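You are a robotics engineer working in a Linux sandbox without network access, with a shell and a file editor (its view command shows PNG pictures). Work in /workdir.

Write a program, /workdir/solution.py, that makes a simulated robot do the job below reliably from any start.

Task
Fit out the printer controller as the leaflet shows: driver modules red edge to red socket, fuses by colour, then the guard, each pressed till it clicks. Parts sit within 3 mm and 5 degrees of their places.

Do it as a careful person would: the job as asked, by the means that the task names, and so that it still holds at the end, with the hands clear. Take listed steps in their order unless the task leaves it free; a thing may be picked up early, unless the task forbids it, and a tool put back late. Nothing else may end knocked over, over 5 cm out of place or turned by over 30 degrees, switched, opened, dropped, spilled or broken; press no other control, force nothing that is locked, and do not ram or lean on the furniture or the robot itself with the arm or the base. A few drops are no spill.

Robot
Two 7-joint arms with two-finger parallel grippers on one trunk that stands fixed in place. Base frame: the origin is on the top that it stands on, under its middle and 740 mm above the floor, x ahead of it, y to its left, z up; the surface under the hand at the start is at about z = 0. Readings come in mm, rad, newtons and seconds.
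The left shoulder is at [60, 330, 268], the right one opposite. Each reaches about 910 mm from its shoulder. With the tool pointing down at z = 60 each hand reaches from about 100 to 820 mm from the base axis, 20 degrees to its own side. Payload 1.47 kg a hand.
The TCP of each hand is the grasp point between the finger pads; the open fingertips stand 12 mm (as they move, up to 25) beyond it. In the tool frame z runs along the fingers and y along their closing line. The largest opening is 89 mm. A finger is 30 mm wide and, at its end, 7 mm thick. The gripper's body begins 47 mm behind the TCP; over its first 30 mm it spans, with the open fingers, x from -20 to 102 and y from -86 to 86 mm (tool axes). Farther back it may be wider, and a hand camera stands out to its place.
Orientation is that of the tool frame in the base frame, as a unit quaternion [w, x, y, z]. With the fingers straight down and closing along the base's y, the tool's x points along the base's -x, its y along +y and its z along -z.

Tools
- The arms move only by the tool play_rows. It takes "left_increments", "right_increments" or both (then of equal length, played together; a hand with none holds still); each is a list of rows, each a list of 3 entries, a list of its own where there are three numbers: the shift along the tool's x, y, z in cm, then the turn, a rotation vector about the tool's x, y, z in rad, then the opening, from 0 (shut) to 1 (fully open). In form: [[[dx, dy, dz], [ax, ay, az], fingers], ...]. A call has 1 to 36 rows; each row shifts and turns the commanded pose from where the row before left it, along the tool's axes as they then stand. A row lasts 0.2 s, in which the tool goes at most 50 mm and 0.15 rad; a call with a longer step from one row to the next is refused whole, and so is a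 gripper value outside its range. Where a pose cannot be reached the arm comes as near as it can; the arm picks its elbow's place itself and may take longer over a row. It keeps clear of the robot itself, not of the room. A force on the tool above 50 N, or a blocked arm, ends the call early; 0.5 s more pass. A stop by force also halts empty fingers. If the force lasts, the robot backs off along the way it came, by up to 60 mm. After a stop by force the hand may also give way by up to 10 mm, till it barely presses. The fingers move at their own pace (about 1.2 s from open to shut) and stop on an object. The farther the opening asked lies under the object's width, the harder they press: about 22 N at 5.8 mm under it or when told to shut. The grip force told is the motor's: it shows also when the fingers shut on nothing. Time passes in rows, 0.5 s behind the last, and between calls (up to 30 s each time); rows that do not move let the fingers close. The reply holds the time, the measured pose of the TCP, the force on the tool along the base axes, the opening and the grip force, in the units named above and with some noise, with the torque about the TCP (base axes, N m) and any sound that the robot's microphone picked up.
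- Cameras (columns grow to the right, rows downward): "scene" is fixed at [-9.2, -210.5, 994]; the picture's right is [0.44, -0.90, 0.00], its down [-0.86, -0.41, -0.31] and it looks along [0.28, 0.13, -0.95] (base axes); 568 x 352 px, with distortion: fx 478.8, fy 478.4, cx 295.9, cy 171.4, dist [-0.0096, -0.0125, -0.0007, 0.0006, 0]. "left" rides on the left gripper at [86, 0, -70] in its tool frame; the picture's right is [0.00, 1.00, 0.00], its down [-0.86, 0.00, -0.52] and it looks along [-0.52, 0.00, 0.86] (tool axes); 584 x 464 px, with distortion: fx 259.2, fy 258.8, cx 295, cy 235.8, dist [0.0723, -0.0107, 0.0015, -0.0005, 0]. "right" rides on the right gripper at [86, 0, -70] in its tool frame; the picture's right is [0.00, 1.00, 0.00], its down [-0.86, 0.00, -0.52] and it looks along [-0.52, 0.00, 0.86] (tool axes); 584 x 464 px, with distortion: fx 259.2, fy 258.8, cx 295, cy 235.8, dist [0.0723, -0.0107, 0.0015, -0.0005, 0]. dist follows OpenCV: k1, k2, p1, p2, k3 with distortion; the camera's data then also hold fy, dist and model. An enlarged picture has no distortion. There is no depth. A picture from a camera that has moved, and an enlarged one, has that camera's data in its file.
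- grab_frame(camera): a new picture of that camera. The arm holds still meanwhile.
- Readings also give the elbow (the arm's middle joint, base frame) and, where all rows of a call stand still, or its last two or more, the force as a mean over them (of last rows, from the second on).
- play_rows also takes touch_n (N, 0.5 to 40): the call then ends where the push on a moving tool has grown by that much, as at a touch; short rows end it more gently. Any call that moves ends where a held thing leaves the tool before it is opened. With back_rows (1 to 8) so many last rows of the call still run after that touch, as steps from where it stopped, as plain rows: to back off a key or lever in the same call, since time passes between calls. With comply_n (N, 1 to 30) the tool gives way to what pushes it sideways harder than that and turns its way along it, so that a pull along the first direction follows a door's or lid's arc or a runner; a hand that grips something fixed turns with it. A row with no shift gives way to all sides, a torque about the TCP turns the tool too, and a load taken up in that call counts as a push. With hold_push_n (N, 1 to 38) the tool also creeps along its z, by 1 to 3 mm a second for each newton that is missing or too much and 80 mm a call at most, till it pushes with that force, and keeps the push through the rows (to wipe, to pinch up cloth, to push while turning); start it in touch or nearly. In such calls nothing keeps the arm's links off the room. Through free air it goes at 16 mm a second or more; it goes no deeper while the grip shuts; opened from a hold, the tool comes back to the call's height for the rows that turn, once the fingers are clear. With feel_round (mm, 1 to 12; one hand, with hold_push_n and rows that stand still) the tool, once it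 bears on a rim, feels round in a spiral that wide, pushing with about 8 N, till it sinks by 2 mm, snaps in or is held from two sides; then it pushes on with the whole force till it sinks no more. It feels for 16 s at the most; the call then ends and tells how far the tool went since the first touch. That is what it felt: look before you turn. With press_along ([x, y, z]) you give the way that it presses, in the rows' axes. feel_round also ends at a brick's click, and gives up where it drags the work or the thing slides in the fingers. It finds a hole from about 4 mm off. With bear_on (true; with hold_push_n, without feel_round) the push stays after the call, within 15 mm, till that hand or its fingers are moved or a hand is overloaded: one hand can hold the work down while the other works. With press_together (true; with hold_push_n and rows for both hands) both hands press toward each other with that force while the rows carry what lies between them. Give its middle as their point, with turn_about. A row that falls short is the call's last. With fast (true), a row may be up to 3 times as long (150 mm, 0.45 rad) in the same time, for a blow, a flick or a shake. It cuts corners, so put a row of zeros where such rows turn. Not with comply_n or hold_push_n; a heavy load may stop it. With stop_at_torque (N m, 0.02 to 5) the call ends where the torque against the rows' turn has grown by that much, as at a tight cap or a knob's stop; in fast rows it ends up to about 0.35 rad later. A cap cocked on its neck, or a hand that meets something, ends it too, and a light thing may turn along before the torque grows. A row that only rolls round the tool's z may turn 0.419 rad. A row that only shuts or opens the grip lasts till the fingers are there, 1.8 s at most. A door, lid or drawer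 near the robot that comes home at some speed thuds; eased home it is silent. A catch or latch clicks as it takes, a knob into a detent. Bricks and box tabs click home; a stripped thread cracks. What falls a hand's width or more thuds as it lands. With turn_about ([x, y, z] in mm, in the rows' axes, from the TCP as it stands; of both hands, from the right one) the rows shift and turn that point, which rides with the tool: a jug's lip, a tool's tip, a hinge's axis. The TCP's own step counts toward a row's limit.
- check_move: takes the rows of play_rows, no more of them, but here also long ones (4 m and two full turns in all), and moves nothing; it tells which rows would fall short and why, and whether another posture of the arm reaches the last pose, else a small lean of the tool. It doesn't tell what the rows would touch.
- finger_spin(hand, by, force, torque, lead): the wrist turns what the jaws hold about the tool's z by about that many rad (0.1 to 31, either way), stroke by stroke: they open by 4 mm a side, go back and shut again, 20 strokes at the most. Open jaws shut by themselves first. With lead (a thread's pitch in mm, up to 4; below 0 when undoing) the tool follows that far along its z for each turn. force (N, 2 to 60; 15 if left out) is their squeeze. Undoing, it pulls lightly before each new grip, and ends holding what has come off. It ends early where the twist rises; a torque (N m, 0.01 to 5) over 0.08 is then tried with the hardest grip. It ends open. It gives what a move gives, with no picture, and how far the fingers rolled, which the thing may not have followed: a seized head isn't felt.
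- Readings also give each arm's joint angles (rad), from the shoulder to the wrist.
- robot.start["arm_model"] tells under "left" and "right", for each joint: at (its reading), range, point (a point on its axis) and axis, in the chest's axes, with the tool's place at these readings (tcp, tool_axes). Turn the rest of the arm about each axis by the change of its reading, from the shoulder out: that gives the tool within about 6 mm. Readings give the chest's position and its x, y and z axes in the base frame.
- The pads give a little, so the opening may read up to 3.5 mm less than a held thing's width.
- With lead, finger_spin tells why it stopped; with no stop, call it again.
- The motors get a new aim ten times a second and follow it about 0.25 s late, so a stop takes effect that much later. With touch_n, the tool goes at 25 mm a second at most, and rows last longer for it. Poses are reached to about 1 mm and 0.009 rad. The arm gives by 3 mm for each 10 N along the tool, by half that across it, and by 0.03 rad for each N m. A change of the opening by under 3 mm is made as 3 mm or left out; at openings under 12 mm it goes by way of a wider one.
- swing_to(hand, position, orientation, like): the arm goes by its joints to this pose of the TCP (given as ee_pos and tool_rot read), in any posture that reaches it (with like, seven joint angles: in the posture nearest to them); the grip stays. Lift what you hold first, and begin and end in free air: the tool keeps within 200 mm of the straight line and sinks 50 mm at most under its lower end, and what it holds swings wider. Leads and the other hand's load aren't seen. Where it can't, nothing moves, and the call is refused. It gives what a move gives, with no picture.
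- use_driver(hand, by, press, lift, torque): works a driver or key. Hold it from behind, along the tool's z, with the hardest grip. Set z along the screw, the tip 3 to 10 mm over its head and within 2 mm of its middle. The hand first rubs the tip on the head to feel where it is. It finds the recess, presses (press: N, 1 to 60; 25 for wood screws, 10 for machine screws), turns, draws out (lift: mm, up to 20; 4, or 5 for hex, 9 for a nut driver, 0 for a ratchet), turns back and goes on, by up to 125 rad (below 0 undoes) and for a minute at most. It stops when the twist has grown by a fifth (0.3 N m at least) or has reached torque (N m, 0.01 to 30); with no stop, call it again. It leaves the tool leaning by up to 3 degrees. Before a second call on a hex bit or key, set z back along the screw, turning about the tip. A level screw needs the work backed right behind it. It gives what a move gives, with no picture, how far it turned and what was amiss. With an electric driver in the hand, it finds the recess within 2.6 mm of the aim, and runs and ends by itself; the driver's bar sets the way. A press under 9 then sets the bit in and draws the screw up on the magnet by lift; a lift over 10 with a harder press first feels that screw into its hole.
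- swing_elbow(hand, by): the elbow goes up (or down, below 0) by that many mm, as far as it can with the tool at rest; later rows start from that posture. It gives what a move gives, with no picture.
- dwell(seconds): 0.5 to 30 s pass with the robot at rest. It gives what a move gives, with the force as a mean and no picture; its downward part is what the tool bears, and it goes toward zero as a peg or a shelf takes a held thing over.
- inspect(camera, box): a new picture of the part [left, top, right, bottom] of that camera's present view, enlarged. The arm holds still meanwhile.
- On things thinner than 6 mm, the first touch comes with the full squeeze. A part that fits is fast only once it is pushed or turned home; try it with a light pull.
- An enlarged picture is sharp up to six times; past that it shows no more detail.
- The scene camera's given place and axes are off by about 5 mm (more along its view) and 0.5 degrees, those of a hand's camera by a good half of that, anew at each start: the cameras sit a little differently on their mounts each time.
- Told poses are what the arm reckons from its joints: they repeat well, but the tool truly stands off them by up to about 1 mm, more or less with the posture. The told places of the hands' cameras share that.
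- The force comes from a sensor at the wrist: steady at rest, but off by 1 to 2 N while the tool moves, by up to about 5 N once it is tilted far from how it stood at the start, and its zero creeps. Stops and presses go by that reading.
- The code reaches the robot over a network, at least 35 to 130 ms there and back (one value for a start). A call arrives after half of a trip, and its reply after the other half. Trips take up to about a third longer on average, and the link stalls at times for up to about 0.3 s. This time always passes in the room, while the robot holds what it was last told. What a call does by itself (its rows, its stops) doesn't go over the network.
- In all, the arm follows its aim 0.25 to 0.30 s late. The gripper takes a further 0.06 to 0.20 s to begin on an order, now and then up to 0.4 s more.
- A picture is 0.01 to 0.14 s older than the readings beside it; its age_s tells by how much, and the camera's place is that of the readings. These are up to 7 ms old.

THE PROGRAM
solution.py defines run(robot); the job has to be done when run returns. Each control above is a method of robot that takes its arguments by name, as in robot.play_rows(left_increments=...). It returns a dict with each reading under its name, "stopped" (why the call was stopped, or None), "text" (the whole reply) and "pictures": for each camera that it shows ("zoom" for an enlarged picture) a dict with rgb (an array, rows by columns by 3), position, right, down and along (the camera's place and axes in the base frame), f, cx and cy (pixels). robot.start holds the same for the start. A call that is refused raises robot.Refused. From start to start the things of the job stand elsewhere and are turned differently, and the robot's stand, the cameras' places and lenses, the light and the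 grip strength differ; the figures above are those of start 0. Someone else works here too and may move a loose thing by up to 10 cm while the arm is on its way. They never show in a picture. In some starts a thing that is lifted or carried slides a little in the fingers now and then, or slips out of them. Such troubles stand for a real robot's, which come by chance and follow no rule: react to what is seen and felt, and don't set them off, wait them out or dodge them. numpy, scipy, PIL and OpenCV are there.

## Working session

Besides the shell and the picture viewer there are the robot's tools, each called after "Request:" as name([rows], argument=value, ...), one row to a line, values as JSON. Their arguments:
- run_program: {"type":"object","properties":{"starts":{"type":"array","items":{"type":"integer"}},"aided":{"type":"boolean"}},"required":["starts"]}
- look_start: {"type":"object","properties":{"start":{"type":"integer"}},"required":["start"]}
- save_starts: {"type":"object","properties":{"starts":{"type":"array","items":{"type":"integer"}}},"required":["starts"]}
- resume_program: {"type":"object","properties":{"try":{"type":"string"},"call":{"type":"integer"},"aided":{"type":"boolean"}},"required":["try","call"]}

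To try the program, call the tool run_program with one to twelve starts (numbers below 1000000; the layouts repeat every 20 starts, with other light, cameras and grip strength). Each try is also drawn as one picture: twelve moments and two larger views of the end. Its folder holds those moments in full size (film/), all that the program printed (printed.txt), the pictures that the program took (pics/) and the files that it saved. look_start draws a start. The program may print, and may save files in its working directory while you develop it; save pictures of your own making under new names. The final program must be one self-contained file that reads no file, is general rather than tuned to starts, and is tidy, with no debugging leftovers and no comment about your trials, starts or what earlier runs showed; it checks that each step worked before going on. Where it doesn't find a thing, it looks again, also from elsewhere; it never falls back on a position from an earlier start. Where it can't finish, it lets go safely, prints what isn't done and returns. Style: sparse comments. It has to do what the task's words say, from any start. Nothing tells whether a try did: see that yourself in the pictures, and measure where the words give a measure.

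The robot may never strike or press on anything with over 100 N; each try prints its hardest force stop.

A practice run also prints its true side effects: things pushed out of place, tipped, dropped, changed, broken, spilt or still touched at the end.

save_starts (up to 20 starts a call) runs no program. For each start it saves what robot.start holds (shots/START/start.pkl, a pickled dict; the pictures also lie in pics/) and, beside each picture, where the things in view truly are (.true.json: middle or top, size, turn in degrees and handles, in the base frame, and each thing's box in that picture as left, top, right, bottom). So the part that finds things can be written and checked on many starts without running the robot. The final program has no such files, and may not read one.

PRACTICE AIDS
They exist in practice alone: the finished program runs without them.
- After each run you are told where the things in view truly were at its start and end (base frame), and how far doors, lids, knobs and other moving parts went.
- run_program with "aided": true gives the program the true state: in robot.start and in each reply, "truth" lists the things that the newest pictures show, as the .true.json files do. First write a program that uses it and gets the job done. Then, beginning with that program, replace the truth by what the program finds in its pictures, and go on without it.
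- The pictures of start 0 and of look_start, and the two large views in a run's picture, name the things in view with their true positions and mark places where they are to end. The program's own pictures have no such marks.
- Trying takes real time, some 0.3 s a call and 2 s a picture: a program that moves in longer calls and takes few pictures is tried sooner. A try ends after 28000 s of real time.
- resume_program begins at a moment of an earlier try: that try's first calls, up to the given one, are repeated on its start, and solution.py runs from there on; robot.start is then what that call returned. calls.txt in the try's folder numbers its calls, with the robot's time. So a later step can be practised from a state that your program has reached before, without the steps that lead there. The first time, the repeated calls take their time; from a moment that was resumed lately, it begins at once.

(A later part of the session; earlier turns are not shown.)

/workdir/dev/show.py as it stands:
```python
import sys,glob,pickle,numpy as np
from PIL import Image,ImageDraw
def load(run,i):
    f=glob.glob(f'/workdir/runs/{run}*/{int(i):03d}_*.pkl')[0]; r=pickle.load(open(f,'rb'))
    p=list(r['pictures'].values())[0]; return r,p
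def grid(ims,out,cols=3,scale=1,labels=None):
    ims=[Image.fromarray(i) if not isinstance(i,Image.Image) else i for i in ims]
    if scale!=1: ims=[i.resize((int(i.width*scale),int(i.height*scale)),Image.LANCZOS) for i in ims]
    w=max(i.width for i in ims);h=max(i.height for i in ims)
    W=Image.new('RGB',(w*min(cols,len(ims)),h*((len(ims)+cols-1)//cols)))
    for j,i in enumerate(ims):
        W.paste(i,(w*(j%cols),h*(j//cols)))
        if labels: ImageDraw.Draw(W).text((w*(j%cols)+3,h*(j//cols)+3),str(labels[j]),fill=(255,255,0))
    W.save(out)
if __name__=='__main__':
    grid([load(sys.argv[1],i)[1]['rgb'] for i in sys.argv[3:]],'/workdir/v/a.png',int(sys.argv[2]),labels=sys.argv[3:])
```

Request:
run_program(starts=[30,31,32,33,34,35,36,37,38,39], aided=true)

```text
start 30: the program ran to its end; ended at 61 s after 61 calls; force stops 0; side effects: none; picture: runs/006_start30/film.png
truly, at the start (base frame, mm): printer controller middle [203.0, -172.0, 40.0], turned 166.0 degrees; blue driver module middle [246.0, 68.0, 16.0], turned 102.0 degrees; blue driver module middle [151.0, -36.0, 12.0], turned -177.0 degrees; blue driver module middle [258.0, -67.0, 7.0], turned 101.0 degrees; gold driver module middle [153.0, 90.0, 7.0], turned -45.0 degrees; red blade fuse middle [336.0, -54.0, 2.0], turned -113.0 degrees; blue blade fuse middle [337.0, 2.0, 2.0], turned -122.0 degrees; controller leaflet middle [471.0, -169.0, 133.0], turned -85.0 degrees; module board middle [240.0, 15.0, 10.0], turned -90.0 degrees; guard board middle [223.0, -387.0, 5.0], turned -71.0 degrees
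truly, at the end (base frame, mm): printer controller middle [203.0, -172.0, 40.0], turned 166.0 degrees; blue driver module middle [246.0, 68.0, 16.0], turned 102.0 degrees; blue driver module middle [151.0, -36.0, 12.0], turned -177.0 degrees; blue driver module middle [258.0, -67.0, 7.0], turned 101.0 degrees; gold driver module middle [153.0, 90.0, 7.0], turned -45.0 degrees; red blade fuse middle [336.0, -54.0, 2.0], turned -113.0 degrees; blue blade fuse middle [337.0, 2.0, 2.0], turned -122.0 degrees; board guard middle [197.0, -478.0, 20.0], turned -134.0 degrees; module board middle [240.0, 15.0, 10.0], turned -90.0 degrees; controller leaflet middle [471.0, -169.0, 133.0], turned -85.0 degrees; guard board middle [223.0, -387.0, 5.0], turned -71.0 degrees
short left [ 203.   -199.96  158.21] [ 186.2 -182.8  158.3]

start 31: the program ran to its end; ended at 60 s after 62 calls; force stops 0; side effects: none; picture: runs/006_start31/film.png
truly, at the start (base frame, mm): printer controller middle [242.0, -250.0, 40.0], turned -82.0 degrees; blue driver module middle [289.0, 45.0, 12.0], turned 80.0 degrees; blue driver module middle [192.0, -120.0, 12.0], turned -92.0 degrees; blue driver module middle [262.0, -82.0, 16.0], turned -177.0 degrees; gold driver module middle [201.0, -28.0, 16.0], turned 178.0 degrees; red blade fuse middle [299.0, -96.0, 11.0], turned 167.0 degrees; blue blade fuse middle [329.0, -14.0, 2.0], turned -26.0 degrees; board guard middle [214.0, -466.0, 20.0], turned -31.0 degrees; controller leaflet middle [469.0, -318.0, 133.0], turned -97.0 degrees; module board middle [240.0, -35.0, 10.0], turned -90.0 degrees; guard board middle [218.0, -494.0, 5.0], turned -115.0 degrees
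truly, at the end (base frame, mm): printer controller middle [242.0, -250.0, 40.0], turned -82.0 degrees; blue driver module middle [289.0, 45.0, 12.0], turned 80.0 degrees; blue driver module middle [192.0, -120.0, 12.0], turned -92.0 degrees; blue driver module middle [262.0, -82.0, 16.0], turned -177.0 degrees; gold driver module middle [201.0, -28.0, 16.0], turned 178.0 degrees; red blade fuse middle [299.0, -96.0, 11.0], turned 167.0 degrees; blue blade fuse middle [329.0, -14.0, 2.0], turned -26.0 degrees; board guard middle [214.0, -466.0, 20.0], turned -31.0 degrees; module board middle [240.0, -35.0, 10.0], turned -90.0 degrees; controller leaflet middle [469.0, -318.0, 133.0], turned -97.0 degrees; guard board middle [218.0, -494.0, 5.0], turned -115.0 degrees
short left [ 214.04 -250.    158.21] [ 216.8 -237.2  167.2]
short left [ 242.   -277.96  158.21] [ 217.5 -237.7  166.4]
{'stopped': None, 'text': 'left hand would fall short: row 2, 3 (row 2: joint 1, 7 at its end (1 is at the shoulder); short by 2.0 mm and 0.192 rad; no clear posture reaches the last pose from here)', 'left hand would fall short': 'row 2, 3 (row 2: joint 1, 7 at its end (1 is at the shoulder); short by 2.0 mm and 0.192 rad; no clear posture reaches the last pose from here)', 'truth': [{'name': 'printer controller', 'centre': [242.0, -250.0, 40.0], 'size': [200.0, 110.0, 79.0], 'yaw': -82.0, 'tilt': 0, 'foot_top_z': [0.0, 79.0]}, {'name': 'blue driver module', 'centre': [289.0, 45.0, 12.0], 'size': [15.0, 20.0, 23.0], 'yaw': 80.0, 'tilt': 180, 'foot_top_z': [0.0, 23.0]}, {'name': 'blue driver module', 'centre': [192.0, -120.0, 12.0], 'size': [15.0, 20.0, 23.0], 'yaw': -92.0, 'tilt': 180, 'foot_top_z': [0.0, 23.0]}, {'name': 'blue driver module', 'centre': [262.0, -82.0, 16.0], 'size': [15.0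, 20.0, 23.0], 'yaw': -177.0, 'tilt': 97, 'foot_top_z': [7.0, 25.0]}, {'name': 'gold driver module', 'centre': [201.0, -28.0, 16.0], 'size': [15.0, 20.0, 23.0], 'yaw': 178.0, 'tilt': 97, 'foot_top_z': [7.0, 25.0]}, {'name': 'red blade fuse', 'centre': [299.0, -96.0, 11.0], 'size': [19.0, 5.0, 19.0], 'yaw': 167.0, 'tilt': 86, 'foot_top_z': [8.0, 15.0]}, {'name': 'blue blade fuse', 'centre': [329.0, -14.0, 2.0], 'size': [19.0, 5.0, 19.0], 'yaw': -26.0, 'tilt': 86, 'foot_top_z': [-1.0, 6.0]}, {'name': 'board guard', 'centre': [214.0, -466.0, 20.0], 'size': [182.0, 104.0, 22.0], 'yaw': -31.0, 'tilt': 0, 'foot_top_z': [9.0, 31.0]}, {'name': 'module board', 'centre': [240.0, -35.0, 10.0], 'size': [130.0, 150.0, 19.0], 'yaw': -90.0, 'tilt': 0, 'foot_top_z': [0.0, 19.0]}, {'name': 'controller leaflet', 'centre': [469.0, -318.0, 133.0], 'size': [420.0, 193.0, 265.0], 'yaw': -97.0, 'tilt': 0, 'foot_top_z': [0.0, 265.0]}, {'name': 'guard board', 'centre': [218.0, -494.0, 5.0], 'size': [196.0, 120.0, 9.0], 'yaw': -115.0, 'tilt': 0, 'foot_top_z': [0.0, 9.0]}], 'pictures': {}}

start 32: the program ran to its end; ended at 60 s after 62 calls; force stops 0; side effects: none; picture: runs/006_start32/film.png
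truly, at the start (base frame, mm): printer controller middle [265.0, -109.0, 40.0], turned -88.0 degrees; blue driver module middle [293.0, 225.0, 7.0], turned 17.0 degrees; blue driver module middle [189.0, 67.0, 10.0], turned -165.0 degrees; blue driver module middle [298.0, 26.0, 10.0], turned -111.0 degrees; gold driver module middle [203.0, 113.0, 12.0], turned -178.0 degrees; red blade fuse middle [365.0, 67.0, 11.0], turned -118.0 degrees; blue blade fuse middle [347.0, 107.0, 11.0], turned -164.0 degrees; board guard middle [290.0, -363.0, 20.0], turned -110.0 degrees; controller leaflet middle [511.0, 35.0, 133.0], turned -95.0 degrees; module board middle [290.0, 115.0, 10.0], turned -90.0 degrees; guard board middle [257.0, -336.0, 5.0], turned -76.0 degrees
truly, at the end (base frame, mm): printer controller middle [265.0, -109.0, 40.0], turned -88.0 degrees; blue driver module middle [293.0, 225.0, 7.0], turned 17.0 degrees; blue driver module middle [189.0, 67.0, 10.0], turned -165.0 degrees; blue driver module middle [298.0, 26.0, 10.0], turned -111.0 degrees; gold driver module middle [203.0, 113.0, 12.0], turned -178.0 degrees; red blade fuse middle [365.0, 67.0, 11.0], turned -118.0 degrees; blue blade fuse middle [347.0, 107.0, 11.0], turned -164.0 degrees; board guard middle [290.0, -363.0, 20.0], turned -110.0 degrees; module board middle [290.0, 115.0, 10.0], turned -90.0 degrees; controller leaflet middle [511.0, 35.0, 133.0], turned -95.0 degrees
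short right [ 200. -700.  320.] [ 207.3 -679.1  319.8]
{'stopped': None, 'text': 'left hand would fall short: row 2, 3 (row 2: joint 2, 7 at its end (1 is at the shoulder); short by 1.0 mm and 0.262 rad; no clear posture reaches the last pose from here)', 'left hand would fall short': 'row 2, 3 (row 2: joint 2, 7 at its end (1 is at the shoulder); short by 1.0 mm and 0.262 rad; no clear posture reaches the last pose from here)', 'truth': [{'name': 'printer controller', 'centre': [265.0, -109.0, 40.0], 'size': [200.0, 110.0, 79.0], 'yaw': -88.0, 'tilt': 0, 'foot_top_z': [0.0, 79.0]}, {'name': 'blue driver module', 'centre': [293.0, 225.0, 7.0], 'size': [15.0, 20.0, 23.0], 'yaw': 17.0, 'tilt': 97, 'foot_top_z': [-2.0, 16.0]}, {'name': 'blue driver module', 'centre': [189.0, 67.0, 10.0], 'size': [15.0, 20.0, 23.0], 'yaw': -165.0, 'tilt': 102, 'foot_top_z': [-3.0, 22.0]}, {'name': 'blue driver module', 'centre': [298.0, 26.0, 10.0], 'size': [15.0, 20.0, 23.0], 'yaw': -111.0, 'tilt': 102, 'foot_top_z': [-3.0, 22.0]}, {'name': 'gold driver module', 'centre': [203.0, 113.0, 12.0], 'size': [15.0, 20.0, 23.0], 'yaw': -178.0, 'tilt': 180, 'foot_top_z': [0.0, 23.0]}, {'name': 'red blade fuse', 'centre': [365.0, 67.0, 11.0], 'size': [19.0, 5.0, 19.0], 'yaw': -118.0, 'tilt': 86, 'foot_top_z': [8.0, 15.0]}, {'name': 'blue blade fuse', 'centre': [347.0, 107.0, 11.0], 'size': [19.0, 5.0, 19.0], 'yaw': -164.0, 'tilt': 86, 'foot_top_z': [8.0, 15.0]}, {'name': 'board guard', 'centre': [290.0, -363.0, 20.0], 'size': [182.0, 104.0, 22.0], 'yaw': -110.0, 'tilt': 0, 'foot_top_z': [9.0, 31.0]}, {'name': 'module board', 'centre': [290.0, 115.0, 10.0], 'size': [130.0, 150.0, 19.0], 'yaw': -90.0, 'tilt': 0, 'foot_top_z': [0.0, 19.0]}, {'name': 'controller leaflet', 'centre': [511.0, 35.0, 133.0],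 'size': [420.0, 193.0, 265.0], 'yaw': -95.0, 'tilt': 0, 'foot_top_z': [0.0, 265.0]}], 'pictures': {}}

start 33: the program ran to its end; ended at 57 s after 62 calls; force stops 0; side effects: none; picture: runs/006_start33/film.png
truly, at the start (base frame, mm): printer controller middle [296.0, -168.0, 40.0], turned -20.0 degrees; blue driver module middle [295.0, 95.0, 12.0], turned 124.0 degrees; blue driver module middle [233.0, -2.0, 16.0], turned 130.0 degrees; blue driver module middle [305.0, -15.0, 22.0], turned -90.0 degrees; gold driver module middle [263.0, 76.0, 16.0], turned -115.0 degrees; red blade fuse middle [341.0, -36.0, 11.0], turned -9.0 degrees; blue blade fuse middle [345.0, 45.0, 20.0], turned -90.0 degrees; board guard middle [225.0, -423.0, 20.0], turned -41.0 degrees; module board middle [290.0, 15.0, 10.0], turned -90.0 degrees; controller leaflet middle [520.0, -190.0, 133.0], turned -90.0 degrees
truly, at the end (base frame, mm): printer controller middle [296.0, -168.0, 40.0], turned -20.0 degrees; blue driver module middle [295.0, 95.0, 12.0], turned 124.0 degrees; blue driver module middle [233.0, -2.0, 16.0], turned 130.0 degrees; blue driver module middle [305.0, -15.0, 22.0], turned -90.0 degrees; gold driver module middle [263.0, 76.0, 16.0], turned -115.0 degrees; red blade fuse middle [341.0, -36.0, 11.0], turned -9.0 degrees; blue blade fuse middle [345.0, 45.0, 20.0], turned -90.0 degrees; board guard middle [225.0, -423.0, 20.0], turned -41.0 degrees; module board middle [290.0, 15.0, 10.0], turned -90.0 degrees; controller leaflet middle [520.0, -190.0, 133.0], turned -90.0 degrees; guard board middle [261.0, -479.0, 5.0], turned -109.0 degrees
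short right [ 200. -700.  320.] [ 208.1 -679.8  319.1]
{'stopped': None, 'text': 'left hand would fall short: row 2, 3 (row 2: joint 2, 7 at its end (1 is at the shoulder); short by 2.0 mm and 0.192 rad; no clear posture reaches the last pose from here)', 'left hand would fall short': 'row 2, 3 (row 2: joint 2, 7 at its end (1 is at the shoulder); short by 2.0 mm and 0.192 rad; no clear posture reaches the last pose from here)', 'truth': [{'name': 'printer controller', 'centre': [296.0, -168.0, 40.0], 'size': [200.0, 110.0, 79.0], 'yaw': -20.0, 'tilt': 0, 'foot_top_z': [0.0, 79.0]}, {'name': 'blue driver module', 'centre': [295.0, 95.0, 12.0], 'size': [15.0, 20.0, 23.0], 'yaw': 124.0, 'tilt': 180, 'foot_top_z': [0.0, 23.0]}, {'name': 'blue driver module', 'centre': [233.0, -2.0, 16.0], 'size': [15.0, 20.0, 23.0], 'yaw': 130.0, 'tilt': 97, 'foot_top_z': [7.0, 25.0]}, {'name': 'blue driver module', 'centre': [305.0, -15.0, 22.0], 'size': [15.0, 20.0, 23.0], 'yaw': -90.0, 'tilt': 0, 'foot_top_z': [11.0, 34.0]}, {'name': 'gold driver module', 'centre': [263.0, 76.0, 16.0], 'size': [15.0, 20.0, 23.0], 'yaw': -115.0, 'tilt': 97, 'foot_top_z': [7.0, 25.0]}, {'name': 'red blade fuse', 'centre': [341.0, -36.0, 11.0], 'size': [19.0, 5.0, 19.0], 'yaw': -9.0, 'tilt': 86, 'foot_top_z': [8.0, 15.0]}, {'name': 'blue blade fuse', 'centre': [345.0, 45.0, 20.0], 'size': [19.0, 5.0, 19.0], 'yaw': -90.0, 'tilt': 0, 'foot_top_z': [11.0, 30.0]}, {'name': 'board guard', 'centre': [225.0, -423.0, 20.0], 'size': [182.0, 104.0, 22.0], 'yaw': -41.0, 'tilt': 0, 'foot_top_z': [9.0, 31.0]}, {'name': 'module board', 'centre': [290.0, 15.0, 10.0], 'size': [130.0, 150.0, 19.0], 'yaw': -90.0, 'tilt': 0, 'foot_top_z': [0.0, 19.0]}, {'name': 'controller leaflet', 'centre': [520.0, -190.0, 133.0], 'size': [420.0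, 193.0, 265.0], 'yaw': -90.0, 'tilt': 0, 'foot_top_z': [0.0, 265.0]}, {'name': 'guard board', 'centre': [261.0, -479.0, 5.0], 'size': [196.0, 120.0, 9.0], 'yaw': -109.0, 'tilt': 0, 'foot_top_z': [0.0, 9.0]}], 'pictures': {}}

start 34: the program ran to its end; ended at 56 s after 62 calls; force stops 0; side effects: none; picture: runs/006_start34/film.png
truly, at the start (base frame, mm): printer controller middle [266.0, -101.0, 40.0], turned -85.0 degrees; blue driver module middle [305.0, 145.0, 22.0], turned -90.0 degrees; blue driver module middle [283.0, 36.0, 11.0], turned -126.0 degrees; blue driver module middle [329.0, 103.0, 16.0], turned -148.0 degrees; gold driver module middle [241.0, 121.0, 16.0], turned -78.0 degrees; red blade fuse middle [359.0, 60.0, 11.0], turned -66.0 degrees; blue blade fuse middle [374.0, 167.0, 7.0], turned -161.0 degrees; board guard middle [329.0, -368.0, 20.0], turned -92.0 degrees; controller leaflet middle [512.0, -111.0, 133.0], turned -89.0 degrees; guard board middle [287.0, -329.0, 5.0], turned -96.0 degrees; module board middle [290.0, 115.0, 10.0], turned -90.0 degrees
truly, at the end (base frame, mm): printer controller middle [266.0, -101.0, 40.0], turned -85.0 degrees; blue driver module middle [305.0, 145.0, 22.0], turned -90.0 degrees; blue driver module middle [283.0, 36.0, 11.0], turned -126.0 degrees; blue driver module middle [329.0, 103.0, 16.0], turned -148.0 degrees; gold driver module middle [241.0, 121.0, 16.0], turned -78.0 degrees; red blade fuse middle [359.0, 60.0, 11.0], turned -66.0 degrees; blue blade fuse middle [374.0, 167.0, 7.0], turned -161.0 degrees; board guard middle [329.0, -368.0, 20.0], turned -92.0 degrees; module board middle [290.0, 115.0, 10.0], turned -90.0 degrees; controller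 leaflet middle [512.0, -111.0, 133.0], turned -89.0 degrees
short right [ 200. -700.  320.] [ 206.6 -680.6  320.2]
{'stopped': None, 'text': 'left hand would fall short: row 2, 3 (row 2: joint 2, 7 at its end (1 is at the shoulder); short by 1.0 mm and 0.524 rad; no clear posture reaches the last pose from here)', 'left hand would fall short': 'row 2, 3 (row 2: joint 2, 7 at its end (1 is at the shoulder); short by 1.0 mm and 0.524 rad; no clear posture reaches the last pose from here)', 'truth': [{'name': 'printer controller', 'centre': [266.0, -101.0, 40.0], 'size': [200.0, 110.0, 79.0], 'yaw': -85.0, 'tilt': 0, 'foot_top_z': [0.0, 79.0]}, {'name': 'blue driver module', 'centre': [305.0, 145.0, 22.0], 'size': [15.0, 20.0, 23.0], 'yaw': -90.0, 'tilt': 0, 'foot_top_z': [11.0, 34.0]}, {'name': 'blue driver module', 'centre': [283.0, 36.0, 11.0], 'size': [15.0, 20.0, 23.0], 'yaw': -126.0, 'tilt': 79, 'foot_top_z': [-1.0, 23.0]}, {'name': 'blue driver module', 'centre': [329.0, 103.0, 16.0], 'size': [15.0, 20.0, 23.0], 'yaw': -148.0, 'tilt': 97, 'foot_top_z': [7.0, 25.0]}, {'name': 'gold driver module', 'centre': [241.0, 121.0, 16.0], 'size': [15.0, 20.0, 23.0], 'yaw': -78.0, 'tilt': 97, 'foot_top_z': [7.0, 25.0]}, {'name': 'red blade fuse', 'centre': [359.0, 60.0, 11.0], 'size': [19.0, 5.0, 19.0], 'yaw': -66.0, 'tilt': 86, 'foot_top_z': [8.0, 15.0]}, {'name': 'blue blade fuse', 'centre': [374.0, 167.0, 7.0], 'size': [19.0, 5.0, 19.0], 'yaw': -161.0, 'tilt': 80, 'foot_top_z': [-2.0, 15.0]}, {'name': 'board guard', 'centre': [329.0, -368.0, 20.0], 'size': [182.0, 104.0, 22.0], 'yaw': -92.0, 'tilt': 0, 'foot_top_z': [9.0, 31.0]}, {'name': 'module board', 'centre': [290.0, 115.0, 10.0], 'size': [130.0, 150.0, 19.0], 'yaw': -90.0, 'tilt': 0, 'foot_top_z': [0.0, 19.0]}, {'name':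 'controller leaflet', 'centre': [512.0, -111.0, 133.0], 'size': [420.0, 193.0, 265.0], 'yaw': -89.0, 'tilt': 0, 'foot_top_z': [0.0, 265.0]}], 'pictures': {}}

start 35: the program ran to its end; ended at 58 s after 61 calls; force stops 0; side effects: none; picture: runs/006_start35/film.png
truly, at the start (base frame, mm): printer controller middle [216.0, -192.0, 40.0], turned -88.0 degrees; blue driver module middle [255.0, 45.0, 22.0], turned -90.0 degrees; blue driver module middle [176.0, -82.0, 10.0], turned -68.0 degrees; blue driver module middle [250.0, -72.0, 10.0], turned -83.0 degrees; gold driver module middle [205.0, 45.0, 22.0], turned -90.0 degrees; red blade fuse middle [275.0, 20.0, 11.0], turned 28.0 degrees; blue blade fuse middle [295.0, 45.0, 20.0], turned -90.0 degrees; board guard middle [246.0, -459.0, 20.0], turned -85.0 degrees; controller leaflet middle [458.0, -179.0, 133.0], turned -91.0 degrees; guard board middle [267.0, -416.0, 5.0], turned -95.0 degrees; module board middle [240.0, 15.0, 10.0], turned -90.0 degrees
truly, at the end (base frame, mm): printer controller middle [216.0, -192.0, 40.0], turned -88.0 degrees; blue driver module middle [255.0, 45.0, 22.0], turned -90.0 degrees; blue driver module middle [176.0, -82.0, 10.0], turned -68.0 degrees; blue driver module middle [250.0, -72.0, 10.0], turned -83.0 degrees; gold driver module middle [205.0, 45.0, 22.0], turned -90.0 degrees; red blade fuse middle [275.0, 20.0, 11.0], turned 28.0 degrees; blue blade fuse middle [295.0, 45.0, 20.0], turned -90.0 degrees; board guard middle [246.0, -459.0, 20.0], turned -85.0 degrees; module board middle [240.0, 15.0, 10.0], turned -90.0 degrees; controller leaflet middle [458.0, -179.0, 133.0], turned -91.0 degrees; guard board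 middle [267.0, -416.0, 5.0], turned -95.0 degrees
short left [ 216.   -219.96  158.21] [ 197.3 -201.9  158.2]

start 36: the program ran to its end; ended at 60 s after 62 calls; force stops 0; side effects: none; picture: runs/006_start36/film.png
truly, at the start (base frame, mm): printer controller middle [268.0, -71.0, 40.0], turned -167.0 degrees; blue driver module middle [297.0, 136.0, 22.0], turned -84.0 degrees; blue driver module middle [230.0, 42.0, 16.0], turned 72.0 degrees; blue driver module middle [322.0, 55.0, 16.0], turned 31.0 degrees; gold driver module middle [224.0, 149.0, 16.0], turned -68.0 degrees; red blade fuse middle [377.0, 78.0, 2.0], turned -157.0 degrees; blue blade fuse middle [359.0, 176.0, 8.0], turned 49.0 degrees; board guard middle [281.0, -271.0, 20.0], turned 97.0 degrees; controller leaflet middle [493.0, -130.0, 133.0], turned -90.0 degrees; module board middle [285.0, 105.0, 10.0], turned -84.0 degrees; guard board middle [273.0, -290.0, 5.0], turned -93.0 degrees
truly, at the end (base frame, mm): printer controller middle [268.0, -71.0, 40.0], turned -167.0 degrees; blue driver module middle [297.0, 136.0, 22.0], turned -84.0 degrees; blue driver module middle [230.0, 42.0, 16.0], turned 72.0 degrees; blue driver module middle [322.0, 55.0, 16.0], turned 31.0 degrees; gold driver module middle [224.0, 149.0, 16.0], turned -68.0 degrees; red blade fuse middle [377.0, 78.0, 2.0], turned -157.0 degrees; blue blade fuse middle [359.0, 176.0, 8.0], turned 49.0 degrees; board guard middle [281.0, -271.0, 20.0], turned 97.0 degrees; module board middle [285.0, 105.0, 10.0], turned -84.0 degrees; controller leaflet middle [493.0, -130.0, 133.0], turned -90.0 degrees
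short right [ 290. -400.  320.] [ 292.5 -400.3  321.8]
short right [ 200. -700.  320.] [ 206.7 -680.6  321.4]
{'stopped': None, 'text': 'left hand would fall short: row 2, 3 (row 2: joint 2, 7 at its end (1 is at the shoulder); short by 1.0 mm and 0.524 rad; no clear posture reaches the last pose from here)', 'left hand would fall short': 'row 2, 3 (row 2: joint 2, 7 at its end (1 is at the shoulder); short by 1.0 mm and 0.524 rad; no clear posture reaches the last pose from here)', 'truth': [{'name': 'printer controller', 'centre': [268.0, -71.0, 40.0], 'size': [200.0, 110.0, 79.0], 'yaw': -167.0, 'tilt': 0, 'foot_top_z': [0.0, 79.0]}, {'name': 'blue driver module', 'centre': [297.0, 136.0, 22.0], 'size': [15.0, 20.0, 23.0], 'yaw': -84.0, 'tilt': 0, 'foot_top_z': [11.0, 34.0]}, {'name': 'blue driver module', 'centre': [230.0, 42.0, 16.0], 'size': [15.0, 20.0, 23.0], 'yaw': 72.0, 'tilt': 97, 'foot_top_z': [7.0, 25.0]}, {'name': 'blue driver module', 'centre': [322.0, 55.0, 16.0], 'size': [15.0, 20.0, 23.0], 'yaw': 31.0, 'tilt': 97, 'foot_top_z': [7.0, 25.0]}, {'name': 'gold driver module', 'centre': [224.0, 149.0, 16.0], 'size': [15.0, 20.0, 23.0], 'yaw': -68.0, 'tilt': 97, 'foot_top_z': [7.0, 25.0]}, {'name': 'red blade fuse', 'centre': [377.0, 78.0, 2.0], 'size': [19.0, 5.0, 19.0], 'yaw': -157.0, 'tilt': 86, 'foot_top_z': [-1.0, 6.0]}, {'name': 'blue blade fuse', 'centre': [359.0, 176.0, 8.0], 'size': [19.0, 5.0, 19.0], 'yaw': 49.0, 'tilt': 106, 'foot_top_z': [0.0, 16.0]}, {'name': 'board guard', 'centre': [281.0, -271.0, 20.0], 'size': [182.0, 104.0, 22.0], 'yaw': 97.0, 'tilt': 0, 'foot_top_z': [9.0, 31.0]}, {'name': 'module board', 'centre': [285.0, 105.0, 10.0], 'size': [130.0, 150.0, 19.0], 'yaw': -84.0, 'tilt': 0, 'foot_top_z': [0.0, 19.0]}, {'name': 'controller leaflet',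 'centre': [493.0, -130.0, 133.0], 'size': [420.0, 193.0, 265.0], 'yaw': -90.0, 'tilt': 0, 'foot_top_z': [0.0, 265.0]}], 'pictures': {}}

start 37: the program ran to its end; ended at 57 s after 62 calls; force stops 0; side effects: none; picture: runs/006_start37/film.png
truly, at the start (base frame, mm): printer controller middle [242.0, -90.0, 40.0], turned -100.0 degrees; blue driver module middle [265.0, 140.0, 22.0], turned -92.0 degrees; blue driver module middle [184.0, 85.0, 16.0], turned -111.0 degrees; blue driver module middle [240.0, 76.0, 16.0], turned -69.0 degrees; gold driver module middle [236.0, 173.0, 16.0], turned -174.0 degrees; red blade fuse middle [298.0, 102.0, 11.0], turned -92.0 degrees; blue blade fuse middle [305.0, 178.0, 7.0], turned 178.0 degrees; board guard middle [239.0, -375.0, 20.0], turned -59.0 degrees; controller leaflet middle [471.0, -114.0, 133.0], turned -94.0 degrees; module board middle [249.0, 110.0, 10.0], turned -92.0 degrees
truly, at the end (base frame, mm): printer controller middle [242.0, -90.0, 40.0], turned -100.0 degrees; blue driver module middle [265.0, 140.0, 22.0], turned -92.0 degrees; blue driver module middle [184.0, 85.0, 16.0], turned -111.0 degrees; blue driver module middle [240.0, 76.0, 16.0], turned -69.0 degrees; gold driver module middle [236.0, 173.0, 16.0], turned -174.0 degrees; red blade fuse middle [298.0, 102.0, 11.0], turned -92.0 degrees; blue blade fuse middle [305.0, 178.0, 7.0], turned 178.0 degrees; board guard middle [239.0, -375.0, 20.0], turned -59.0 degrees; module board middle [249.0, 110.0, 10.0], turned -92.0 degrees; controller leaflet middle [471.0, -114.0, 133.0], turned -94.0 degrees
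short right [ 205.86  -375.     146.765] [ 231.5 -382.4  199.1]
short right [ 200. -700.  320.] [ 206.6 -680.4  320.6]
{'stopped': None, 'text': "left hand would fall short: row 2, 3 (row 2: the arm would meet the robot's body; short by 0.0 mm and 1.641 rad; no clear posture reaches the last pose from here)", 'left hand would fall short': "row 2, 3 (row 2: the arm would meet the robot's body; short by 0.0 mm and 1.641 rad; no clear posture reaches the last pose from here)", 'truth': [{'name': 'printer controller', 'centre': [242.0, -90.0, 40.0], 'size': [200.0, 110.0, 79.0], 'yaw': -100.0, 'tilt': 0, 'foot_top_z': [0.0, 79.0]}, {'name': 'blue driver module', 'centre': [265.0, 140.0, 22.0], 'size': [15.0, 20.0, 23.0], 'yaw': -92.0, 'tilt': 0, 'foot_top_z': [11.0, 34.0]}, {'name': 'blue driver module', 'centre': [184.0, 85.0, 16.0], 'size': [15.0, 20.0, 23.0], 'yaw': -111.0, 'tilt': 97, 'foot_top_z': [7.0, 25.0]}, {'name': 'blue driver module', 'centre': [240.0, 76.0, 16.0], 'size': [15.0, 20.0, 23.0], 'yaw': -69.0, 'tilt': 97, 'foot_top_z': [7.0, 25.0]}, {'name': 'gold driver module', 'centre': [236.0, 173.0, 16.0], 'size': [15.0, 20.0, 23.0], 'yaw': -174.0, 'tilt': 97, 'foot_top_z': [7.0, 25.0]}, {'name': 'red blade fuse', 'centre': [298.0, 102.0, 11.0], 'size': [19.0, 5.0, 19.0], 'yaw': -92.0, 'tilt': 86, 'foot_top_z': [8.0, 15.0]}, {'name': 'blue blade fuse', 'centre': [305.0, 178.0, 7.0], 'size': [19.0, 5.0, 19.0], 'yaw': 178.0, 'tilt': 119, 'foot_top_z': [0.0, 14.0]}, {'name': 'board guard', 'centre': [239.0, -375.0, 20.0], 'size': [182.0, 104.0, 22.0], 'yaw': -59.0, 'tilt': 0, 'foot_top_z': [9.0, 31.0]}, {'name': 'module board', 'centre': [249.0, 110.0, 10.0], 'size': [130.0, 150.0, 19.0], 'yaw': -92.0, 'tilt': 0, 'foot_top_z': [0.0, 19.0]}, {'name': 'controller leaflet',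 'centre': [471.0, -114.0, 133.0], 'size': [420.0, 193.0, 265.0], 'yaw': -94.0, 'tilt': 0, 'foot_top_z': [0.0, 265.0]}], 'pictures': {}}

start 38: the program ran to its end; ended at 55 s after 61 calls; force stops 0; side effects: none; picture: runs/006_start38/film.png
truly, at the start (base frame, mm): printer controller middle [299.0, -87.0, 40.0], turned -102.0 degrees; blue driver module middle [294.0, 171.0, 16.0], turned -65.0 degrees; blue driver module middle [226.0, 102.0, 16.0], turned 87.0 degrees; blue driver module middle [285.0, 101.0, 16.0], turned 143.0 degrees; gold driver module middle [255.0, 145.0, 22.0], turned -90.0 degrees; red blade fuse middle [345.0, 85.0, 20.0], turned -90.0 degrees; blue blade fuse middle [393.0, 124.0, 2.0], turned -90.0 degrees; board guard middle [262.0, -400.0, 20.0], turned 2.0 degrees; controller leaflet middle [489.0, -144.0, 133.0], turned -90.0 degrees; module board middle [290.0, 115.0, 10.0], turned -90.0 degrees
truly, at the end (base frame, mm): printer controller middle [299.0, -87.0, 40.0], turned -102.0 degrees; blue driver module middle [294.0, 171.0, 16.0], turned -65.0 degrees; blue driver module middle [226.0, 102.0, 16.0], turned 87.0 degrees; blue driver module middle [285.0, 101.0, 16.0], turned 143.0 degrees; gold driver module middle [255.0, 145.0, 22.0], turned -90.0 degrees; red blade fuse middle [345.0, 85.0, 20.0], turned -90.0 degrees; blue blade fuse middle [393.0, 124.0, 2.0], turned -90.0 degrees; board guard middle [262.0, -400.0, 20.0], turned 2.0 degrees; module board middle [290.0, 115.0, 10.0], turned -90.0 degrees; controller leaflet middle [489.0, -144.0, 133.0], turned -90.0 degrees
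short right [ 200. -700.  320.] [ 207.4 -680.1  319.7]

start 39: the program ran to its end; ended at 64 s after 61 calls; force stops 0; side effects: none; picture: runs/006_start39/film.png
truly, at the start (base frame, mm): printer controller middle [279.0, -65.0, 40.0], turned -176.0 degrees; blue driver module middle [324.0, 206.0, 7.0], turned 70.0 degrees; blue driver module middle [224.0, 89.0, 16.0], turned -11.0 degrees; blue driver module middle [302.0, 76.0, 22.0], turned -94.0 degrees; gold driver module middle [204.0, 145.0, 11.0], turned 166.0 degrees; red blade fuse middle [340.0, 104.0, 11.0], turned -98.0 degrees; blue blade fuse middle [389.0, 132.0, 2.0], turned -171.0 degrees; board guard middle [279.0, -308.0, 20.0], turned 120.0 degrees; controller leaflet middle [523.0, -79.0, 133.0], turned -82.0 degrees; module board middle [289.0, 107.0, 10.0], turned -94.0 degrees; guard board middle [274.0, -370.0, 5.0], turned -96.0 degrees
truly, at the end (base frame, mm): printer controller middle [279.0, -65.0, 40.0], turned -176.0 degrees; blue driver module middle [324.0, 206.0, 7.0], turned 70.0 degrees; blue driver module middle [224.0, 89.0, 16.0], turned -11.0 degrees; blue driver module middle [302.0, 76.0, 22.0], turned -94.0 degrees; gold driver module middle [204.0, 145.0, 11.0], turned 166.0 degrees; red blade fuse middle [340.0, 104.0, 11.0], turned -98.0 degrees; blue blade fuse middle [389.0, 132.0, 2.0], turned -171.0 degrees; board guard middle [279.0, -308.0, 20.0], turned 120.0 degrees; module board middle [289.0, 107.0, 10.0], turned -94.0 degrees; controller leaflet middle [523.0, -79.0, 133.0], turned -82.0 degrees; guard board middle [274.0, -370.0, 5.0], turned -96.0 degrees
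short right [ 200. -700.  320.] [ 206.3 -680.   319.5]
```

```bash
cd /workdir
cd dev; python3 - <<'EOF'
from show import *
def L(s,name,k=0):
    f=sorted(glob.glob(f'/workdir/runs/00[56]_start{s}/*_{name}.pkl'))
    f=[x for x in f if not '005_start30' in x][k]
    r=pickle.load(open(f,'rb')); return list(r['pictures'].values())[0]['rgb']
grid([L(s,'leaf')[::-1,::-1] for s in range(21,40)],'/workdir/v/a.png',5,0.66,list(range(21,40)))
grid([L(s,'part',k) for s in (26,27,30,32,34,36,37,39) for k in range(6)],'/workdir/v/b.png',6,0.45)
EOF
```

```text
(no output)
```

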